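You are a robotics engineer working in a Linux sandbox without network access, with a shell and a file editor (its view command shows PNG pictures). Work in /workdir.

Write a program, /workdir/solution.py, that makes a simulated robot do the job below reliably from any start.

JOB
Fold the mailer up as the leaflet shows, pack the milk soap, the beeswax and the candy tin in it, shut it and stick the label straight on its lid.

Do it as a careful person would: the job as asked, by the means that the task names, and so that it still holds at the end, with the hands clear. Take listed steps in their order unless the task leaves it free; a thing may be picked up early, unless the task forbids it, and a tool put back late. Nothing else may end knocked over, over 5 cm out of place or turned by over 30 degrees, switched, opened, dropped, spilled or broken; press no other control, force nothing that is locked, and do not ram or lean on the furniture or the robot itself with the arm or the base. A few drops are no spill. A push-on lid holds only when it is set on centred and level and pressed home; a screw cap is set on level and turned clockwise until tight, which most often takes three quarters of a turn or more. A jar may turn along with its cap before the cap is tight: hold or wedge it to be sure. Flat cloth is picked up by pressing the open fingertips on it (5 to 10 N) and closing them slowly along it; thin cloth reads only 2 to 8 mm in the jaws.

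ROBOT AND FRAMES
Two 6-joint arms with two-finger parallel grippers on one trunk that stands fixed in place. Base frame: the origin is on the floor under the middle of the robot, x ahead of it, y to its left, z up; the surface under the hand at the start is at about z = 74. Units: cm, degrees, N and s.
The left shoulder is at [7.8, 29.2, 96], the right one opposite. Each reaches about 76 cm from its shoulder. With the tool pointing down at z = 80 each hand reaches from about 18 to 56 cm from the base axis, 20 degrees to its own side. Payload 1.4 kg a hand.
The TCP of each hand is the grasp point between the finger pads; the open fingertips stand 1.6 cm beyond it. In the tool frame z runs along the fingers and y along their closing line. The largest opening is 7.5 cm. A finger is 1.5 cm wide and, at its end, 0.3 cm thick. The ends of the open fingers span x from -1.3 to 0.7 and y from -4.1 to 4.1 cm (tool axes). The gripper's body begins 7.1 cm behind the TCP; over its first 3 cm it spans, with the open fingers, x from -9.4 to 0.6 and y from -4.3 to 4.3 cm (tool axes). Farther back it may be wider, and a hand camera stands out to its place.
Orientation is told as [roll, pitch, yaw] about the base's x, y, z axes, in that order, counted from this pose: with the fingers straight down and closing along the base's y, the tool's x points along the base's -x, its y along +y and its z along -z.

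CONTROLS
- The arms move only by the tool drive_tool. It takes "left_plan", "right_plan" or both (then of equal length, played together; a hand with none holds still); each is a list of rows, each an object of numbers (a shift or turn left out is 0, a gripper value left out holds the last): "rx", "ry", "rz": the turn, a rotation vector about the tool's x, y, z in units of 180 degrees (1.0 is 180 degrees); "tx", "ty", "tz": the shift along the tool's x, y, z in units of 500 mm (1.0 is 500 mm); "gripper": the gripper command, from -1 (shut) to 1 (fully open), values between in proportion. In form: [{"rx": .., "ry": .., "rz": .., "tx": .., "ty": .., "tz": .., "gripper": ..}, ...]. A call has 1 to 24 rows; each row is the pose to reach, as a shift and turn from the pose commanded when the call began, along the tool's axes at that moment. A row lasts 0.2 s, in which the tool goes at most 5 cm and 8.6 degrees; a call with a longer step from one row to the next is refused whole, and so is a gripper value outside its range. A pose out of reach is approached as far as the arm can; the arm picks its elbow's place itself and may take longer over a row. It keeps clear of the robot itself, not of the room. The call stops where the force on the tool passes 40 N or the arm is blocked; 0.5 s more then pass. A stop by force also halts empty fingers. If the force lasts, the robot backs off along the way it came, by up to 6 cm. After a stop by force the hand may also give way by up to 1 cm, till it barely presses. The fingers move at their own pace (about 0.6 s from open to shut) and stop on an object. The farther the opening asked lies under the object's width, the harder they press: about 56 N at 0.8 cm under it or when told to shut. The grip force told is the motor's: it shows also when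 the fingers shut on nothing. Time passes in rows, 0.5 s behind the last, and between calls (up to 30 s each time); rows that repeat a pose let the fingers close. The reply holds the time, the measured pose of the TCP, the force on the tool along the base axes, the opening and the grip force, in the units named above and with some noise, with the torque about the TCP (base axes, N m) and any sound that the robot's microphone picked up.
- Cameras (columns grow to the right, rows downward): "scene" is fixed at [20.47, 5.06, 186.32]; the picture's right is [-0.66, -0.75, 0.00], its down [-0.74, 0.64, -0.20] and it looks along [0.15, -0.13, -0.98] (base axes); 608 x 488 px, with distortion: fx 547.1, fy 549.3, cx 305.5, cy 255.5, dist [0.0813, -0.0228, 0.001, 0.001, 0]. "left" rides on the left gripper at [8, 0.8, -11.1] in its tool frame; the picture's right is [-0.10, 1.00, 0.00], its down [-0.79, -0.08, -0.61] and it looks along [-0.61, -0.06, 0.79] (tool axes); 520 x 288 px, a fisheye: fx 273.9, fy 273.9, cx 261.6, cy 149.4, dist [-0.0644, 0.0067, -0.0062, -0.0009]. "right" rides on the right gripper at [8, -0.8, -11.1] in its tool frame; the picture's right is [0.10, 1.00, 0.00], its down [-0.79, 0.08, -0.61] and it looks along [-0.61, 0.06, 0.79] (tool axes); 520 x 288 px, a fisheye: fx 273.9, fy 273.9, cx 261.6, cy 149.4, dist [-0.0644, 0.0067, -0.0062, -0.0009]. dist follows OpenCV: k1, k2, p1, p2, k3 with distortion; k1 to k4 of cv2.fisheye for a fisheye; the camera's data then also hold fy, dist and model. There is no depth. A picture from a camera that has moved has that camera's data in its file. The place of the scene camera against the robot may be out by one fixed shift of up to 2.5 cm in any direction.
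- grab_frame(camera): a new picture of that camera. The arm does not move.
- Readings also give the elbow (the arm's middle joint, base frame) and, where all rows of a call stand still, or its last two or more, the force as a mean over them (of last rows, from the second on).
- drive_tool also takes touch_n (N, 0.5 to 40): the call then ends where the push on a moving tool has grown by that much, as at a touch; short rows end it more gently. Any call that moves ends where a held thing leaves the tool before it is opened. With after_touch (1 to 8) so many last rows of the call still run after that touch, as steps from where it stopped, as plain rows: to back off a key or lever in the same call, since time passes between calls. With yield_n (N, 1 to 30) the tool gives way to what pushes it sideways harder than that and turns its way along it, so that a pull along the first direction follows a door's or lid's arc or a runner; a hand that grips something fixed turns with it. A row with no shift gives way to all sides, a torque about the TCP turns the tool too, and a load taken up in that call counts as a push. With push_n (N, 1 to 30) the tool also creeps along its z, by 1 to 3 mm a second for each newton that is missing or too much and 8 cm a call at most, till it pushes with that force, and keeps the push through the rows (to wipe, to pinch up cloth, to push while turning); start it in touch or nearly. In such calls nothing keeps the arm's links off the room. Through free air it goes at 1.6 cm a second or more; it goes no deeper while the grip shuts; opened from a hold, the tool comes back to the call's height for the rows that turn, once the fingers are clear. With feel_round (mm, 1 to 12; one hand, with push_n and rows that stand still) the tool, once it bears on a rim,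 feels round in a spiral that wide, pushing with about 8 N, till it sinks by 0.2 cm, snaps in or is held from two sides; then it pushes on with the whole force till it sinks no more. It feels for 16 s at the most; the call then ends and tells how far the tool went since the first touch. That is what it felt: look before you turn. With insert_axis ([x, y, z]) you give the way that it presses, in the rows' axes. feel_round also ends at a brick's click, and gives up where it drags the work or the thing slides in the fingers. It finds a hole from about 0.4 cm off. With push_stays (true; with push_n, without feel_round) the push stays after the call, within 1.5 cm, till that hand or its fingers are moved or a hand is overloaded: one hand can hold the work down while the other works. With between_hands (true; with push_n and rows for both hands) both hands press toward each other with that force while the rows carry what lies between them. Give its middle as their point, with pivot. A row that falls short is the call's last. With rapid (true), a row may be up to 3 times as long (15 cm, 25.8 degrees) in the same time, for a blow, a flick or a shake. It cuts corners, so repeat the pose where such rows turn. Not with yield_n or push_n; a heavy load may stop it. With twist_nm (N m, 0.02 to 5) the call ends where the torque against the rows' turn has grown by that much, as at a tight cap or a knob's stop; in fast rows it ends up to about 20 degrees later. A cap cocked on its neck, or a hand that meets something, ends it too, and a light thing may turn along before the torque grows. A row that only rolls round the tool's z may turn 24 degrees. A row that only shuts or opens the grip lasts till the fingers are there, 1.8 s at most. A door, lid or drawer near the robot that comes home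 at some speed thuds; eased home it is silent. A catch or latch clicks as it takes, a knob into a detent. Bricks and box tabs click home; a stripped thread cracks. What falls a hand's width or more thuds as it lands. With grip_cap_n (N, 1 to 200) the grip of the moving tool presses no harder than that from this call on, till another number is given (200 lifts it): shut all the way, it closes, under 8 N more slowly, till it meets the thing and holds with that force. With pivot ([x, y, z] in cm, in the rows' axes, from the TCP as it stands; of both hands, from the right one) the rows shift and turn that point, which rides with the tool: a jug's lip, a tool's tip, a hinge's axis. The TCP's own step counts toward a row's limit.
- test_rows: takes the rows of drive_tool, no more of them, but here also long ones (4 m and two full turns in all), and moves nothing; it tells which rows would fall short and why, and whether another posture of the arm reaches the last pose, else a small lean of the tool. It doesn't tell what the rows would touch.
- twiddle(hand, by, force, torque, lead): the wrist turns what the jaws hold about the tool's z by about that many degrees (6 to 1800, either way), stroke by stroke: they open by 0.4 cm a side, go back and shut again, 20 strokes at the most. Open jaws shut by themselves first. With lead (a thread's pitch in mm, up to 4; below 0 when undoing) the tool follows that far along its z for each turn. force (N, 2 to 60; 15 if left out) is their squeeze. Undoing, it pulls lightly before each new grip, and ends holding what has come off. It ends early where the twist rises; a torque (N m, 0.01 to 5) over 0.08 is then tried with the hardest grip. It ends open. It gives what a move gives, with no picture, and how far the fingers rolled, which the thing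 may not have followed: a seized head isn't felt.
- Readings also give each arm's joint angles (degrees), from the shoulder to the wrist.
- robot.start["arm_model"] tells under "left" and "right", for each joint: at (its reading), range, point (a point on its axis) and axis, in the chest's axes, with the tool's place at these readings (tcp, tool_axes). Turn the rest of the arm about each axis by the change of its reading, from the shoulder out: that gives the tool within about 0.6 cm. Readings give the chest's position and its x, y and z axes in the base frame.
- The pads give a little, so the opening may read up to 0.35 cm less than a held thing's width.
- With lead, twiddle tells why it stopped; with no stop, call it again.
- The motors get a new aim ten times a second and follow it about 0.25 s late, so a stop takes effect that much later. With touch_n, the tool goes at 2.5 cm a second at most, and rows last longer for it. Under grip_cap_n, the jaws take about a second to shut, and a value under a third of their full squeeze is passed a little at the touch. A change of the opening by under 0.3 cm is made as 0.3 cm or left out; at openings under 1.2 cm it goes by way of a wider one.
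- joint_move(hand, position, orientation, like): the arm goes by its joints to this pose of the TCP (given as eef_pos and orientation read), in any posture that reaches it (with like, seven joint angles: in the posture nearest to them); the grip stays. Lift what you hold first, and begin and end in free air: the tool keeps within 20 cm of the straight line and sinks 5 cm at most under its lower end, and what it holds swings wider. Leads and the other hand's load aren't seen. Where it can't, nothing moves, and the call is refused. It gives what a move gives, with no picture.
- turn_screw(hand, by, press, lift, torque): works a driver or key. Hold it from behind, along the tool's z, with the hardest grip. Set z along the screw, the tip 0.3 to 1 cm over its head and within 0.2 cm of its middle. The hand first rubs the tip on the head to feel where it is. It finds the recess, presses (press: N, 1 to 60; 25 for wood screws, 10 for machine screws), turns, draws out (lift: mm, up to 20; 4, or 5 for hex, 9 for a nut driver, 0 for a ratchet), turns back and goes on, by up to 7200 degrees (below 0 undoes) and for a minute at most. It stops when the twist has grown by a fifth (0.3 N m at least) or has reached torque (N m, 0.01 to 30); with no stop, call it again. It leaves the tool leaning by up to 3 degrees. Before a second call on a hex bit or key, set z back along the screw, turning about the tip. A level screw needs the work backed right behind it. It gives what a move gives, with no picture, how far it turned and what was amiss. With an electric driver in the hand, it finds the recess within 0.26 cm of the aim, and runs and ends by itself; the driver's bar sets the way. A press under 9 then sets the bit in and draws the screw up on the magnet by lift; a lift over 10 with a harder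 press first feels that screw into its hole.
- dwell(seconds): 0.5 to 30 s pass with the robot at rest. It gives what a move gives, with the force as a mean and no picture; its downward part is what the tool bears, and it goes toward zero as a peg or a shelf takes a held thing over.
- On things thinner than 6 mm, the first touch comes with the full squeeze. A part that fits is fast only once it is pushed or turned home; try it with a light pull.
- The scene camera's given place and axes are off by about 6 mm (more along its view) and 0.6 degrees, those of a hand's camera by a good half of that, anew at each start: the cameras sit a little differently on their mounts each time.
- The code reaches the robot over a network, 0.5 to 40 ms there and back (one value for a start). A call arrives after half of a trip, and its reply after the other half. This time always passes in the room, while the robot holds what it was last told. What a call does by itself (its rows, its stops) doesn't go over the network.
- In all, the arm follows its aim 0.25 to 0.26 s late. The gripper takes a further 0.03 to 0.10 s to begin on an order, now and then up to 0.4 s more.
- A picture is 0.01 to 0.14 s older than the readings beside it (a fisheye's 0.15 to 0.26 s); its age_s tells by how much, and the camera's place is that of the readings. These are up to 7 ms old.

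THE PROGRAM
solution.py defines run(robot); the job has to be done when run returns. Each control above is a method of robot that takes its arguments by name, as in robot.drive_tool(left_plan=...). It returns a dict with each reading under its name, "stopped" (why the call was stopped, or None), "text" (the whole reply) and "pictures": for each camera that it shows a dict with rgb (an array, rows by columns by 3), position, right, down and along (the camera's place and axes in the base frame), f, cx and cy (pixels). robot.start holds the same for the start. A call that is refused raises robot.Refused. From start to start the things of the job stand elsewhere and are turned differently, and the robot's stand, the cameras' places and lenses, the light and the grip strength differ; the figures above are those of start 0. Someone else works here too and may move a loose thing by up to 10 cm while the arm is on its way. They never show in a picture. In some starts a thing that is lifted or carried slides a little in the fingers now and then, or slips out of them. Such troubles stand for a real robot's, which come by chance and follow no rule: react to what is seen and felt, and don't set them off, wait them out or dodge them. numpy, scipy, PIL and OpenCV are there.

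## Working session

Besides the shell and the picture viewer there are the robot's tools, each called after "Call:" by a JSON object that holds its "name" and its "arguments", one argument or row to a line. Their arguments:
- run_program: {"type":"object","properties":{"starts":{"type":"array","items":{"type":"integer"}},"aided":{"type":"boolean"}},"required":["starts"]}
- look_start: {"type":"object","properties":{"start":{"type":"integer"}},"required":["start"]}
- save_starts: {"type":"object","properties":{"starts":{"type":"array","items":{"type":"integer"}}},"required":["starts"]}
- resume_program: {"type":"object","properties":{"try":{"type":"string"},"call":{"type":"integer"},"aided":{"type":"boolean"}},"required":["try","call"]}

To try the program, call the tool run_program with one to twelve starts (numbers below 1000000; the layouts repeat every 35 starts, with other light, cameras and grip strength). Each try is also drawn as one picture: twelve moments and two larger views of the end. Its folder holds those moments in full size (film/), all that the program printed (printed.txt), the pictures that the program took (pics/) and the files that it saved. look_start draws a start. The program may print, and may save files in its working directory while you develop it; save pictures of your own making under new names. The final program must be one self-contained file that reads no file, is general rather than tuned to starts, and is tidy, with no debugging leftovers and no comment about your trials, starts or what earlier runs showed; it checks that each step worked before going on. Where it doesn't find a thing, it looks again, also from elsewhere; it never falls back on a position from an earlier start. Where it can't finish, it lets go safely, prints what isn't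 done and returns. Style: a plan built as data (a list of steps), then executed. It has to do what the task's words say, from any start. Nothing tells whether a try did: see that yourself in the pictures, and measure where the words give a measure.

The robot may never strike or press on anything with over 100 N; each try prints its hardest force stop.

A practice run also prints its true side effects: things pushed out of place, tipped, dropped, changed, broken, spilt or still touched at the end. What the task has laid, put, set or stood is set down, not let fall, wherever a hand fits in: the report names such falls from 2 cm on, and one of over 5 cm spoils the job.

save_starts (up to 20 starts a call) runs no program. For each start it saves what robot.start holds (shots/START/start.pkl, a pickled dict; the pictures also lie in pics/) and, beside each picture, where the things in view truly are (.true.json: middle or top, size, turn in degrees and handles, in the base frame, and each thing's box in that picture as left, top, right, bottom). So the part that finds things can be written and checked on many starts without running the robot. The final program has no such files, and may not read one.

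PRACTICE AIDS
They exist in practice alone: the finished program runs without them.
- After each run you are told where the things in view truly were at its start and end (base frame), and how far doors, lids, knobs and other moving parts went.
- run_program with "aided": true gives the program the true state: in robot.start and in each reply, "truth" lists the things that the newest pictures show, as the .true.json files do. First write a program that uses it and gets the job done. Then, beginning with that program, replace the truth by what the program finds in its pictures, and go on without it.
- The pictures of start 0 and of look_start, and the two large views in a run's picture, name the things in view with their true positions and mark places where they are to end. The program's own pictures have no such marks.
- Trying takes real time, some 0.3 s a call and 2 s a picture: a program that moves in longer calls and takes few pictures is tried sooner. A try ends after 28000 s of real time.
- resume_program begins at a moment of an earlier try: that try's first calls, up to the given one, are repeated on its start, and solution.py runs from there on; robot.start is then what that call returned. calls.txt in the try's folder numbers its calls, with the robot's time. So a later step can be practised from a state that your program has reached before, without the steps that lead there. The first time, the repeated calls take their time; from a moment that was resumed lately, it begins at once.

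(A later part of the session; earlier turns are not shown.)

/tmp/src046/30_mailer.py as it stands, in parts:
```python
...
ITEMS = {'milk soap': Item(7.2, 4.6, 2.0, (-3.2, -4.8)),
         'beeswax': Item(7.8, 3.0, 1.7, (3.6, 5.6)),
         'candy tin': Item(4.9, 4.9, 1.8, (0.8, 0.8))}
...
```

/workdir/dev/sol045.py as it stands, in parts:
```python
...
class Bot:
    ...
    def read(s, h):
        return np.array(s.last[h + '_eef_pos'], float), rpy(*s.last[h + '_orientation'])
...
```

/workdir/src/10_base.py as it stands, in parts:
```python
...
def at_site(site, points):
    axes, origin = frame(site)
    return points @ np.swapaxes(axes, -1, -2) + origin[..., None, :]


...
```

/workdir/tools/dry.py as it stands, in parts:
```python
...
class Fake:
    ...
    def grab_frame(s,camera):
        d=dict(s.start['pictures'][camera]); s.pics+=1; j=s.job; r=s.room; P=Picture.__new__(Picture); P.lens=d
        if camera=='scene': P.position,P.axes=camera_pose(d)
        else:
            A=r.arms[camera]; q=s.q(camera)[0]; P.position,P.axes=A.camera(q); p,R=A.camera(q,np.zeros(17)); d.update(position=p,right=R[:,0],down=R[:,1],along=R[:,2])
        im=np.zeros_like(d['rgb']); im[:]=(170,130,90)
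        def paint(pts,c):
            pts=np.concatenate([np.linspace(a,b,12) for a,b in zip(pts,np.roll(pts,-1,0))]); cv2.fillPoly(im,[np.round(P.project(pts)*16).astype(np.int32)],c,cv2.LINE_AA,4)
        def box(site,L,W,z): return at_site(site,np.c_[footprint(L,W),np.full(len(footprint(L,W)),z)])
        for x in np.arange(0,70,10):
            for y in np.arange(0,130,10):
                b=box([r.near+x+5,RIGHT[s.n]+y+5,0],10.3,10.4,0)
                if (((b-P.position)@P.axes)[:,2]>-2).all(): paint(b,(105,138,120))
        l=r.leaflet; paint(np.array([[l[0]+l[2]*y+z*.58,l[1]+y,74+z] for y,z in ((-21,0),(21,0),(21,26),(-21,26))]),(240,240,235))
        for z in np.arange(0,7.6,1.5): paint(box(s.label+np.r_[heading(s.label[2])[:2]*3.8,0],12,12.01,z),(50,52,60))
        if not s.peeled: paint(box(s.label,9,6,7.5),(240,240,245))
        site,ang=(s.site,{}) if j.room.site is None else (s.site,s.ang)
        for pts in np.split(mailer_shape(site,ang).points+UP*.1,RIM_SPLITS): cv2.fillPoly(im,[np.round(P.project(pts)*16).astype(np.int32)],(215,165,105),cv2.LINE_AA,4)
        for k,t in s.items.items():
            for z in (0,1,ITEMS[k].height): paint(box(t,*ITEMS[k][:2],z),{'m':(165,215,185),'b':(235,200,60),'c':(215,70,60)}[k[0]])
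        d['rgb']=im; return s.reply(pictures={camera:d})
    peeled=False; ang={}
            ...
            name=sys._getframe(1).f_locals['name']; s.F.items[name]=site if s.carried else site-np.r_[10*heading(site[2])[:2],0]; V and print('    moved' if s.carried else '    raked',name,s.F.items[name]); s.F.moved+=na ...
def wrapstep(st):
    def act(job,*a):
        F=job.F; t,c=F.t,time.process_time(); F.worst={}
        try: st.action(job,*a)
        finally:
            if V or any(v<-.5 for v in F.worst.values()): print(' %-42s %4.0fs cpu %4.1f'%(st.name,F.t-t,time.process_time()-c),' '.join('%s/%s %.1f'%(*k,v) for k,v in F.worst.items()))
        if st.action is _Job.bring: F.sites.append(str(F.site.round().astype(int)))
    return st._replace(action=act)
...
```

```bash
cd /workdir; python3 - <<'E'
s=open('tools/dry.py').read()
s=s.replace("def wrapstep(st):","""        if sys._getframe(1).f_code.co_name=='pack':
            name=sys._getframe(1).f_locals['name']; s.F.items[name]=np.r_[at_site(site,np.array([[.35,ITEMS[name].place[1],0]]))[0,:2],site[2]]
def wrapstep(st):""")
s=s.replace("        for k,t in s.items.items():\n","        for k,t in s.items.items():\n            if ang.get('lid',0)>30: break\n")
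open('tools/dry.py','w').write(s)
E
export OMP_NUM_THREADS=1; (timeout 500 python3 tools/dry.py "[0]" -v > /tmp/a.txt 2>&1 &  timeout 500 python3 tools/dry.py "[10]" > /tmp/b.txt 2>&1; wait); cut -c1-150 /tmp/a.txt /tmp/b.txt
```

```text
 find the blank, the items and the label      10s cpu  1.0 
 calibrate the arms                           52s cpu  2.7 
    take milk soap [ 46.05  25.65 -27.5 ] 30
    moved milk soap [50.5 50.  24.2]
    take beeswax [61.8 18.4 33.5] 30
    moved beeswax [60.5  44.   14.41]
    take candy tin [34.  38.7 46. ] 30
    moved candy tin [34.5  50.   35.06]
    at [40. 12. 90.]
 turn the blank across the table              99s cpu 17.5 
 calibrate the arms again                     43s cpu  2.6 
 lift the front wall                          44s cpu  0.9 
 lift the back wall                           32s cpu  0.7 
 fold the back wall up                        23s cpu  0.4 
 fold the front wall up                       46s cpu  3.2 
    at [40.  6.  6.]
 place the mailer for its right side          14s cpu  3.1 
 fold the right ears in                       31s cpu  0.8 
 stand the back wall upright                  13s cpu  0.5 
 lift the right wall                          23s cpu  0.5 
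 roll the right wall over the ears            29s cpu  0.5 
 click the right wall home                    28s cpu  1.0 
    at [50.  4. 12.]
 place the mailer for its left side           11s cpu  1.9 
 fold the left ears in                        29s cpu  0.9 
 stand the back wall upright                   0s cpu  0.0 
 lift the left wall                           23s cpu  0.5 
 roll the left wall over the ears             28s cpu  0.6 
 click the left wall home                     26s cpu  1.0 
    at [44.  0.  0.]
 place the box for closing                    11s cpu  2.0 
    take milk soap [50.3 49.5 26. ] 30
 pack the milk soap                           38s cpu  1.5 
    take beeswax [60.2  43.75 15.  ] 30
 pack the beeswax                             31s cpu  1.2 
    take candy tin [34.5 49.6 52. ] 30
 pack the candy tin                           27s cpu  1.3 
 shut the lid with its wings and flap inside   84s cpu  1.1 
Trouble in "shut the lid with its wings and flap inside": the lid stands at only 15 degrees
Trouble in "shut the lid with its wings and flap inside": the milk soap is nowhere to be seen
Trouble in "shut the lid with its wings and flap inside": the milk soap is nowhere to be seen
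Trouble in "shut the lid with its wings and flap inside": the milk soap is nowhere to be seen
Trouble in "shut the lid with its wings and flap inside": the milk soap is nowhere to be seen
Not done: shut the lid with its wings and flap inside; stick the label on the lid; press the label down
== 0 sim 1020s cpu 60s calls 390 pics 108 [40 12 90] [40  6  6] [50  4 12] [44  0  0] mbc
The mailer is folded, packed, shut and labelled.
== 10 sim 919s cpu 49s calls 366 pics 76 [38 14 90] [36 18 12] [50  4 12] [44 -2  0] mbc
```

```bash
cd /workdir && wc -l src/*.py && cat tools/build.py tools/dbg.py
```

```text
   129 src/10_base.py
   151 src/20_arm.py
   103 src/30_mailer.py
   521 src/40_scripts.py
   387 src/50_planner.py
   355 src/60_vision.py
   129 src/70_robot.py
   445 src/80_job.py
  2220 total
# build.py            -> final;  build.py "STOP=3; TR=2" [from RUN STEP [occ]] -> debug
import glob,sys,pickle,base64,zlib
s=''.join(open(f).read() for f in sorted(glob.glob('/workdir/src/[0-9]*.py'))).rstrip()+'\n'
a=sys.argv[1:]
if a:
    s+='\n\n'+a[0]+'\n'
    if 'from' in a:
        r=a[a.index('from')+1:]; states=pickle.load(open(f'/workdir/runs/{r[0]}/log.pkl','rb'))[1]
        key=sorted(k for k in states if k[0]==int(r[1]))[int(r[2]) if len(r)>2 else 0]
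        s+='import pickle,base64,zlib\nFROM=(%d,pickle.loads(zlib.decompress(base64.b64decode(%r))))\n'%(key[0],base64.b64encode(zlib.compress(states[key])).decode())
        print('resume',r[0],'call',key[1])
    s+=open('/workdir/tools/dbg.py').read()
open('/workdir/solution.py','w').write(s); compile(s,'s','exec'); print(len(s.splitlines()),'lines')
import pickle, time, sys, traceback
np.set_printoptions(precision=1, suppress=True, linewidth=200)
_G = globals(); STOP = _G.get('STOP', 99); TRIES = _G.get('TR', TRIES); FROM = _G.get('FROM')
TN = {'front wall': 'front', 'back wall': 'back', 'lid': 'lid', 'tuck flap': 'tuck'}
for _s in HANDS:
    for _a, _b in (('front ear', 'front ear'), ('back ear', 'back ear'), ('outer wall', 'outer'), ('wall top', 'top'), ('inner wall', 'inner'), ('lid wing', 'wing')): TN[_s + ' ' + _a] = _s + ' ' + _b
short = lambda k: k[0].upper() + ''.join(w[0] for w in k.split()[1:]) if ' ' in k else k
class D: t0 = 0; things = {}; ang = {}; calls = 0; log = []; trace = []; job = None; pic = None; states = {}
def tr(*a): D.trace.append('%4.0f #%d ' % (D.job.rig.reply['time'], D.calls) + ' '.join(map(str, a)))
def pr(*a): tr(*a); print(D.trace[-1])
def tsite(n, d=90):
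    t = D.things.get(n); return np.array([*t['centre'][:2], wrap(t['yaw'] + d)]) if t else np.zeros(3)
def angs(a): return ' '.join('%s %.0f' % (short(k), v) for k, v in sorted(a.items()) if abs(v) > 2.5)
def state(): return 'M%s t%s %s' % (tsite('mailer'), D.things.get('mailer', {}).get('tilt'), angs(D.ang)) if D.things else ''
def thing(n):
    t = D.things.get(n)
    if not t: return ''
    m = tsite('mailer'); return '%s inM %s yaw %.0f tilt %s' % (n, (np.array(t['centre']) - frame(m)[1]) @ frame(m)[0], wrap(t['yaw'] + 90 * (n == 'label') - m[2], 180), t['tilt'])
class Spy:
    def __init__(s, r): s.r = r; D.t0 = r.start['time']; s.start = r.start; s.Refused = r.Refused
    def __getattr__(s, n):
        def f(**a):
            rep = getattr(s.r, n)(**a); D.calls += 1
            if rep['time'] > _G.get('TMAX', 1500) + D.t0: raise RuntimeError('time cap')
            for t in rep.get('truth', []):
                D.things[t['name']] = t
                if 'now' in t and t['name'][7:] in TN: D.ang[TN[t['name'][7:]]] = t['now']
            if rep.get('heard'): tr('HEARD', rep['heard'])
            if n == 'grab_frame': D.pic = (D.calls, a['camera'], {k: v for k, v in rep['pictures'][a['camera']].items() if k != 'rgb'})
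            return rep
        return f
def snapshot(j):
    r, g = j.room, j.rig; plain = lambda x: tuple(x)
    return dict(room={k: getattr(r, k) for k in ('near', 'right', 'left', 'leaflet', 'label', 'items', 'site', 'angles')}, arms={h: (a.error, a.seat, a.seat_axes) for h, a in r.arms.items()},
                rig=dict(scene_pose=g.scene_pose, sent=g.sent, lag=g.lag, heard=g.heard), aimed={h: tuple(x) for h, x in g.aimed.items()},
                job={k: v for k, v in vars(j).items() if k not in ('room', 'rig', 'holder', 'sights', 'overview')}, sights={h: [tuple(x) for x in v] for h, v in j.sights.items()},
                holder=j.holder and ('base' if j.holder is BASE_HOLD else j.holder.hand), calls=D.calls)
def note(kind, **k):
    D.log.append(pickle.loads(pickle.dumps(dict(kind=kind, pic=D.pic, things=D.things, ang=D.ang, state={a: b for a, b in snapshot(D.job).items() if a != 'sights'}, **k))))
def save():
    open('trace.txt', 'w').write('\n'.join(D.trace) + '\n'); pickle.dump((D.log, D.states), open('log.pkl', 'wb'))
_move = Rig.move
def _m(s, entry, site=None):
    try: _move(s, entry, site)
    finally:
        Q = frame(D.job.room.site)[0]; o = []
        for h in entry.goals: o.append('%s %s err%s F%s w%s' % (h[0], (s.aimed[h].point - frame(D.job.room.site)[1]) @ Q, (s.contact(h) - s.aimed[h].point) @ Q, (np.array(s.reply[h + '_contact_force']) @ Q).round().astype(int), s.opening(h)))
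        tr('  ', *o, '|', state(), thing(D.job.carried))
Rig.move = _m
_Job = Job
class Job(_Job):
    def __init__(s, robot):
        if FROM: robot.start = {**robot.start, 'pictures': {c: dict(position=[0, 0, 0], right=X, down=Y, along=UP) for c in ('scene', *HANDS)}}
        super().__init__(robot); D.job = s
        if FROM:
            S = FROM[1]; vars(s.room).update(S['room']); s.room.place_mailer(s.room.site, s.room.angles); vars(s.rig).update(S['rig']); vars(s).update(S['job']); D.calls = S['calls']
            for h, a in s.room.arms.items(): a.error, a.seat, a.seat_axes = S['arms'][h]; s.rig.aimed[h] = Goal(*S['aimed'][h]); s.sights[h] = [Sight(*x) for x in S['sights'][h]]
            s.overview = s.picture('scene')
            s.holder = {None: None, 'base': BASE_HOLD, **WALL_HOLD}[S['holder']]
    def travel(s, hand, goal):
        n = D.calls; super().travel(hand, goal)
        if D.calls > n: tr('   travel', hand[0], goal.point, '|', state())
    def look(s, *a, **k):
        before = s.room.site, s.room.angles
        try: super().look(*a, **k)
        finally: note('look', before=before); tr(' LOOK', s.room.site, angs({k: s.room.angles.get(k, 0) for k in s.loose}), '| d', np.r_[s.room.site[:2] - tsite('mailer')[:2], wrap(s.room.site[2] - tsite('mailer')[2])], state())
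    def glance(s):
        try: super().glance()
        finally: note('glance')
    def sighted(s, picture, name, *a):
        r = super().sighted(picture, name, *a); note('sighted', name=name, found=r, pose=(picture.position, picture.axes))
        t = tsite(name, 90 * (name == 'label')); tr(' SEEN', name, D.pic[1], r, '' if r is None else 'd %s' % np.r_[r[:2] - t[:2], wrap(r[2] - t[2], 180)]); return r
    def back_off(s):
        pr('TROUBLE', sys.exc_info()[1], '|', state()); s.rig.robot.grab_frame(camera='scene'); super().back_off()
_cal = calibrate
def calibrate(arm, sights):
    n = _cal(arm, sights); tr(' CAL', n, len(sights), arm.error); return n
_cs = choose_site
def choose_site(*a):
    r = _cs(*a); tr(' SITE', r[0], round(r[1], 2)); return r
def _wrap(i, st):
    def act(job, *a):
        D.states[i, D.calls] = pickle.dumps(snapshot(job)); tr('STEP', i, st.name); save(); st.action(job, *a)
    return st._replace(action=act)
PLAN = [_wrap(i, p) for i, p in enumerate(PLAN)][FROM[0] if FROM else 0:STOP]
_run = run
def run(robot):
    try: _run(Spy(robot))
    except Exception: print(traceback.format_exc()[-900:]); tr(traceback.format_exc())
    finally: pr('END', state(), *[thing(n) for n in (*ITEMS, 'label') if STOP > 24]); save()
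```

```bash
cd /workdir && cat src/80_job.py
```

```text
# ---------------------------------------------------------------- the job

RESTING, STOWED = 45, 85   # how far an arm swings out: clear of the mailer, or of the whole table
BOX_LEANS = (30, 26, 34, 22, 38)
ANY_LEAN = range(0, 51, 5)


class Job:
    """What is known of the room, and the actions of the plan. Each action checks its result and
    raises Trouble if it is wanting; called again, it goes on from the state that it finds."""

    def __init__(self, robot):
        self.room = Room()
        self.rig = Rig(robot, self.room.arms)
        self.sights = {hand: [] for hand in HANDS}
        self.holder, self.carried, self.packed, self.clicked = None, None, [], []
        self.overview, self.loose, self.tries, self.upset = None, (), 0, False

    # ------------------------------------------------------------ moving

    def travel(self, hand, goal):
        start = self.rig.aimed[hand]
        if norm(goal.point - start.point) + norm(turn_between(goal.axes, start.axes)) > 0.5:
            others = self.rig.hulls(OTHER[hand])
            self.rig.follow({hand: find_way(self.room, hand, start, goal, others, self.tries)})

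    def park(self, hand, swing=RESTING):
        self.travel(hand, self.room.arms[hand].parked(swing, self.rig.aimed[hand].width))

    def rest(self):
        for hand in HANDS:
            if not (self.holder and self.holder.hand == hand):
                self.park(hand)

    def play(self, script, site):
        """Play a script that is written in the frame of a site (None: of the room)."""
        for entry in script:
            match entry:
                case Move():
                    self.rig.move(entry, site)
                case Travel(hand, None):
                    self.park(hand)
                case Travel(hand, goal):
                    self.travel(hand, goal if site is None else placed_goal(site, goal))
                case Scoop():
                    self.scoop(entry, site)
                case Wait(seconds):
                    self.rig.call('dwell', seconds=seconds)
                case Folded(angles):
                    self.room.place_mailer(self.room.site, {**self.room.angles, **angles})
                case Glance():
                    self.glance()
                case Holding(hand, least, most) if not least <= self.rig.opening(hand) <= most:
                    raise Trouble(f'the {hand} hand is {self.rig.opening(hand)} cm open')

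    def scoop(self, entry, site):
        """A finger that has lost the edge is held back by it instead of sliding underneath."""
        for _ in range(5):
            self.play(entry.moves, site)
            lag = self.rig.aimed[entry.hand].point - self.rig.contact(entry.hand)
            if lag @ frame(site)[0] @ entry.ahead < 1.1:
                return
            self.rig.move(entry.undo, site)
        raise Trouble('the finger does not get under the card')

    def hold(self, holder):
        """Change to this hold on the mailer, or to none."""
        if self.holder is not holder:
            if self.holder:
                self.play(self.holder.leave, self.room.site)
                self.holder = None
            self.rest()
            if holder:
                self.play(holder.take, self.room.site)
                self.holder = holder

    def back_off(self):
        """After trouble: put down what is carried, open the fingers, draw back and park."""
        self.holder, self.upset = None, self.room.site is not None
        for hand in HANDS:
            for action in (self.unload, self.draw_back, self.park, self.rig.synchronise):
                try:
                    action(hand)
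                except Trouble as trouble:
                    print(f'Backing off the {hand} hand: {trouble}')

    def unload(self, hand):
        goal = pushing(self.rig.aimed[hand], ZERO)
        if hand == 'left' and self.carried in ITEMS:
            self.carried = None
            if self.rig.opening(hand) > 2:
                lowered = shifted(goal, UP * (TABLE + 0.9 - goal.point[2]))
                self.rig.move(move(hand, lowered, step=0.8, touch_n=20))

    def draw_back(self, hand):
        goal = pushing(self.rig.aimed[hand], ZERO)
        if goal.point[2] < TABLE + 22 and not (hand == 'right' and self.carried == 'label'):
            opened = goal._replace(width=min(self.rig.opening(hand) + 1.2, 7.5))
            self.rig.move(move(hand, goal, opened, hold=2))
            self.rig.move(move(hand, shifted(opened, UP - 6 * goal.axes[:, 2]), step=1.5))

    # ------------------------------------------------------------ looking

    def picture(self, camera):
        data, pose, _ = self.rig.frame(camera)
        picture = Picture(data, *pose)
        picture.keep_to_table(self.room)
        return picture

    def look(self, picture=None):
        """Find the mailer and its loose creases anew; if it is not where it was, search for it."""
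        room, picture = self.room, picture or self.picture('scene')
        found = locate_mailer([picture], room.site, room.angles, self.loose)
        if found[2] > 0.08:
            found = min(found, locate_mailer([picture], search_mailer(picture, room.site, room.angles),
                                             room.angles, self.loose), key=lambda state: state[2])
        if found[2] > 0.25:
            raise Trouble('the mailer does not look as it should')
        room.place_mailer(*found[:2])

    def glance(self):
        """Someone may have moved the mailer while the arm was on its way."""
        site, _, doubt = locate_mailer([self.picture('scene')], self.room.site, self.room.angles)
        if norm((site - self.room.site) / [1.2, 1.2, 5]) > 1 or doubt > 0.25:
            raise Trouble('the mailer has moved')

    def sighted(self, picture, name, around=None):
        """A thing's site in a picture, sought on all the table or only around a place."""
        room = self.room
        x, y = GRID[..., 0] - room.near, GRID[..., 1]
        where = (x > 0) & (x < 50) & (y > room.right) & (y < room.left) & (room.off_leaflet(GRID) > 1)
        where &= unit(picture.position - GRID)[..., 2] > 0.45
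        if around is not None:
            where &= norm(GRID[..., :2] - around[:2]) < 16
        if name == 'label':
            return find_label(picture, where)
        return find_item(picture, name, where & (norm(GRID[..., :2] - room.site[:2]) > 9))

    def find(self, name, picture):
        """A thing's site from the scene camera's picture, or else from a hand's camera."""
        room, hand = self.room, 'right' if name == 'label' else 'left'
        aims = [room.items[name]] if name in room.items else []
        aims += [(room.near + x, SIGN[hand] * y) for x, y in product((12, 34, 23), (46, 28, 10))]
        site = self.sighted(picture, name)
        for aim in aims:
            if site is None:
                self.travel(hand, overlook(room, hand, [*aim[:2], TABLE]))
                site = self.sighted(self.picture(hand), name)
        if site is None:
            raise Trouble(f'the {name} is nowhere to be seen')
        return site

    def take_stock(self):
        """Find the mailer and the items anew, on the table or in the box."""
        self.park('left', STOWED + 20 * (self.tries % 2))
        picture = self.picture('scene')
        self.look(picture)
        if len(self.clicked) == 2 and self.room.angles.get('lid', 0) < 25:
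            self.packed = [name for name in ITEMS if shows_in_box(picture, name, self.room.site)]
        self.room.items = {name: self.find(name, picture) for name in ITEMS if name not in self.packed}
        self.upset = False

    def survey(self):
        room, rig = self.room, self.rig
        for hand in HANDS:
            rig.synchronise(hand)
        for hand in sorted(HANDS, key=lambda hand: -SIGN[hand] * rig.aimed[hand].point[1]):
            self.park(hand, STOWED + (0, 20, -20)[self.tries % 3])
        data = rig.frame('scene')[0]
        picture = Picture(data, *camera_pose(data))
        find_table(picture, room)
        picture.keep_to_table(room)
        site, rig.scene_pose, agreeing = seat_scene_camera(picture, find_blank(picture)[0])
        if agreeing < 80:
            raise Trouble('the blank is not to be seen')
        room.place_mailer(site, FLAT)
        picture = self.overview = Picture(data, *rig.scene_pose)
        find_table(picture, room)
        find_leaflet(picture, room, site)
        room.label = self.find('label', picture)
        room.items = {name: self.find(name, picture) for name in ITEMS}

    def calibrate(self, views):
        """Learn how each arm's readings are off from its camera's views of the flat blank."""
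        for hand, arm in self.room.arms.items():
            site, sights = self.room.site, []
            middle = at_site(site, 5 * X[None])[0]
            for goal in choose_views(self.room, hand, middle, views + self.tries,
                                     [sight.q for sight in self.sights[hand]]):
                self.travel(hand, goal)
                data, pose, q = self.rig.frame(hand)
                sights.append(sight_of_blank(data, pose, q, self.room))
            self.park(hand)
            self.look()
            if norm((self.room.site - site) / [0.5, 0.5, 1.5]) > 1:
                raise Trouble('the blank has moved')
            self.sights[hand] += filter(None, sights)
            if len(self.sights[hand]) < 3 or calibrate(arm, self.sights[hand]) < 0.7 * len(self.sights[hand]):
                self.sights[hand] = []
                raise Trouble(f'the views of the {hand} hand do not agree')
            self.rig.adopt(hand, self.rig.sent[hand])

    # ------------------------------------------------------------ folding

    def bring(self, facing, scripts):
        """Take the mailer to where the hands can play these scripts, and clear the items away."""
        room, rows, enough = self.room, [row for script in scripts for row in moments(script)], 0.4
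        self.loose = ()
        for attempt in range(7):
            if min(room.slack(rows, room.site).min(), room.mailer_slack(room.site[None])[0]) >= enough:
                return self.clear_way(rows, [room.site], [])
            if room.angles:
                grips = [partial(by_front_wall, hand) for hand in HANDS]
            else:
                grips = [partial(in_notches, room.arms, *way) for way in product(NOTCH_PAIRS, (60, -30))]
            routes = Routes(room, grips)
            target, slack = choose_site(room, rows, facing, routes)
            enough = min(slack - 0.5, 0.2 - 0.1 * attempt)
            if slack < -1.2:
                raise Trouble('there is no room for the next folds')
            legs = routes.legs(target)
            self.clear_way(rows, np.concatenate([sites for _, sites in legs]),
                           [pair for grip, sites in legs for pair in grips[grip](sites).items()])
            grip, sites = legs[0]
            if room.angles:
                self.hold(WALL_HOLD[HANDS[grip]])
                self.play(carry(HANDS[grip], sites), None)
            else:
                self.rest()
                self.play(slide_blank(grips[grip], sites), None)
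            room.place_mailer(sites[-1], room.angles)
            self.rest()
            self.look()
        raise Trouble('the mailer does not get to its place')

    def fold(self, holder, script, least):
        """Play a script under a hold, unless its creases already stand at their `least` angles.
        Of each pair of these the first is demanded at the first try, the second later on."""
        def wanting(which):
            return [name for name, angles in least.items() if self.room.angles.get(name, 0) < angles[which]]

        if wanting(0):
            self.hold(holder)
            if holder and not self.rig.aimed[holder.hand].force.any():
                self.play(holder.bear, self.room.site)
            self.loose = tuple(dict.fromkeys(['back', 'front', *least]))
            self.play(script, self.room.site)
            self.rest()
            self.look()
            for name in wanting(min(self.tries, 1)):
                raise Trouble(f'the {name} stands at only {self.room.angles[name]:.0f} degrees')

    def click(self, hand):
        """Press a rolled wall till its tabs are heard to click home."""
        if hand not in self.clicked:
            self.hold(None)
            self.look()
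            self.play(reseat_tabs(hand) * bool(self.tries) + click_side_wall(hand), self.room.site)
            self.rest()
            self.loose = ('back', hand + ' outer')
            self.look()
            if 'click' not in self.rig.heard:
                raise Trouble(f'the {hand} wall did not click')
            self.clicked.append(hand)
            self.rig.heard = ''

    # ------------------------------------------------------------ the items

    def clear_way(self, rows, sites, tracks):
        """Move the items that lie where the mailer or the hands will pass, or behind the mailer."""
        room = self.room
        tracks = tracks + [(hand, placed_goal(sites[-1], stack([row[hand] for row in rows if hand in row])))
                           for hand in HANDS]
        card = at_site(sites, surface_points(room.angles, 3.0)).reshape(-1, 3)
        behind = GRID[::4, ::4][GRID[::4, ::4, 1] < sites[-1][1] + 14]
        busy = KDTree(np.r_[trodden(room, tracks), card[card[:, 2] < TABLE + 3], behind][:, :2])

        def helps(name):
            now = busy.query(room.items[name][:2])[0]
            return (now < ITEMS[name].length / 2 + 1.5
                    and now + 2 < busy.query(choose_parking(room, name, 30, busy, self.overview)[:2])[0])

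        for _ in range(len(room.items) + 2):
            names = list(filter(helps, room.items))
            if names:
                self.hold(None)
                self.relocate(min(names, key=lambda name: not choose_grip(room, name, ANY_LEAN)), busy)

    def take(self, name, site, lean):
        """Pick up an item, checking its place from just above it."""
        item = ITEMS[name]
        self.play([Travel('left', item_grip(item, lean, 8))], site)
        seen = self.sighted(self.picture('left'), name, site)
        if seen is None:
            raise Trouble(f'the {name} is not where it was')
        change = np.r_[seen[:2] - site[:2], (item.length != item.width) * wrap(seen[2] - site[2], 180)]
        if norm(change / [3, 3, 25]) > 1:
            self.room.items[name] = seen
            raise Trouble(f'the {name} has moved')
        self.carried = name
        del self.room.items[name]
        self.play(pick_up(item, lean, 15 + 5 * self.tries), site + change)

    def relocate(self, name, busy):
        """Put an item where it is out of the way and easy to take; a far one is drawn nearer."""
        room, item = self.room, ITEMS[name]
        grip = choose_grip(room, name, ANY_LEAN)
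        if grip:
            parking = choose_parking(room, name, grip[1], busy, self.overview)
            self.take(name, *grip)
            self.play(set_down(item, grip[1]), parking)
            self.carried, room.items[name] = None, parking
        else:
            site = np.r_[room.items[name][:2], bearing(room.items[name] - room.arms['left'].shoulder)]
            scripts = [rake(item, *way) for way in product((25, 35, 45, 55, 62), (1, -1))]
            self.play(max(scripts, key=lambda script: min(room.slack(moments(script), site).min(), 0.3)), site)
        self.take_stock()

    def pack(self, name):
        room = self.room
        if name in self.packed:
            return
        self.hold(None)
        self.rest()
        for _ in range(3):
            grip = choose_grip(room, name, BOX_LEANS)
            if grip:
                break
            self.relocate(name, room.surroundings())
        else:
            raise Trouble(f'the {name} is out of reach')
        self.take(name, *grip)
        self.play(put_in(ITEMS[name], grip[1]), room.site)
        self.carried = None
        self.take_stock()
        if name not in self.packed:
            raise Trouble(f'the {name} is not in the box')

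    # ------------------------------------------------------------ lid and label

    def shut(self):
        self.fold(None, CLOSING, {'lid': (80, 80)})

    def stick_label(self):
        room = self.room
        self.loose = ()
        self.park('right', STOWED)
        picture = self.picture('scene')
        self.look(picture)
        if self.carried != 'label':
            room.label = self.find('label', picture)
        laying = {side: max((lay_label(pitch, side) for pitch in (35, 30, 42)),
                            key=lambda script: min(room.slack(moments(script), room.site).min(), 0.2))
                  for side in (-1, 1)}
        ways = list(product((50, 42, 58, 34, 66, 74), (-1, 1), (8, 4, 1)))
        lay_slack = {side: room.slack(moments(script), room.site).min() for side, script in laying.items()}
        pitch, side, pull = max(ways, key=lambda way: min(
            room.slack(moments(peel_label(*way)), room.label, PAST_FINGERS).min(), lay_slack[way[1]], 0.3))
        approach, *peel = peel_label(pitch, side, pull)
        self.play([approach], room.label)
        seen = self.sighted(self.picture('right'), 'label')
        if seen is not None:
            change = np.r_[seen[:2] - room.label[:2], wrap(seen[2] - room.label[2], 180)]
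            if norm(change / [2, 2, 12]) > 1:
                raise Trouble('the label has moved')
            room.label = room.label + change
        self.play(peel, room.label)
        self.carried = 'label'
        self.play(laying[side], room.site)
        self.carried = None

    def press_label(self):
        self.rest()
        self.look()
        self.play(press_label(), self.room.site)
        self.rest()
        self.look()


# ---------------------------------------------------------------- the plan

# `action` is a method of Job; after a failure the plan goes on from so many steps `back`.
Step = namedtuple('Step', 'name action arguments back', defaults=((), 0))
TRIES = 5

BASE_HOLD = base_hold()
WALL_HOLD = {hand: wall_hold(hand) for hand in HANDS}
END_WALLS = [lift_front_wall(), BASE_HOLD.bear + lift_back_wall() + fold_back_wall(),
             fold_front_wall()]
CLOSING = fold_wings() + fold_tuck() + shut_lid()


def side_steps(hand):
    holder = WALL_HOLD[OTHER[hand]]
    ears, back, lift, roll = scripts = [write(hand) for write in (
        fold_ears, right_back_wall, lift_side_wall, roll_side_wall)]
    return [
        Step(f'place the mailer for its {hand} side', Job.bring,
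             (0, [sum(scripts, holder.take + holder.bear), click_side_wall(hand)])),
        Step(f'fold the {hand} ears in', Job.fold,
             (holder, ears, {hand + ' front ear': (45, -90), hand + ' back ear': (45, -90)})),
        Step('stand the back wall upright', Job.fold, (holder, back, {'back': (84, 78)})),
        Step(f'lift the {hand} wall', Job.fold, (holder, lift, {hand + ' outer': (25, 20)})),
        Step(f'roll the {hand} wall over the ears', Job.fold,
             (holder, roll, {hand + ' outer': (80, 78), hand + ' top': (45, 0)}), back=2),
        Step(f'click the {hand} wall home', Job.click, (hand,), back=1)]


PLAN = [
    Step('find the blank, the items and the label', Job.survey),
    Step('calibrate the arms', Job.calibrate, (4,)),
    Step('turn the blank across the table', Job.bring, (90, END_WALLS)),
    Step('calibrate the arms again', Job.calibrate, (5,)),
    Step('lift the front wall', Job.fold, (None, lift_front_wall(), {'front': (12, 10)})),
    Step('lift the back wall', Job.fold, (BASE_HOLD, lift_back_wall(), {'back': (30, 25)})),
    Step('fold the back wall up', Job.fold, (BASE_HOLD, fold_back_wall(), {'back': (75, 70)})),
    Step('fold the front wall up', Job.fold, (None, fold_front_wall(), {'front': (72, 65)})),
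    *side_steps('right'),
    *side_steps('left'),
    Step('place the box for closing', Job.bring, (0, [CLOSING, lay_label(35, -1) + press_label()])),
    *[Step(f'pack the {name}', Job.pack, (name,)) for name in ITEMS],
    Step('shut the lid with its wings and flap inside', Job.shut),
    Step('stick the label on the lid', Job.stick_label),
    Step('press the label down', Job.press_label)]


def run(robot):
    job, failures, index = Job(robot), Counter(), 0
    while index < len(PLAN) and failures[index] < TRIES:
        step, job.tries = PLAN[index], failures[index]
        try:
            if job.upset:
                job.take_stock()
            step.action(job, *step.arguments)
            index += 1
        except Trouble as trouble:
            print(f'Trouble in "{step.name}": {trouble}')
            failures[index] += 1
            job.back_off()
            if failures[index] < TRIES:
                index -= step.back
    if index < len(PLAN):
        print('Not done:', '; '.join(step.name for step in PLAN[index:]))
    else:
        print('The mailer is folded, packed, shut and labelled.')
```

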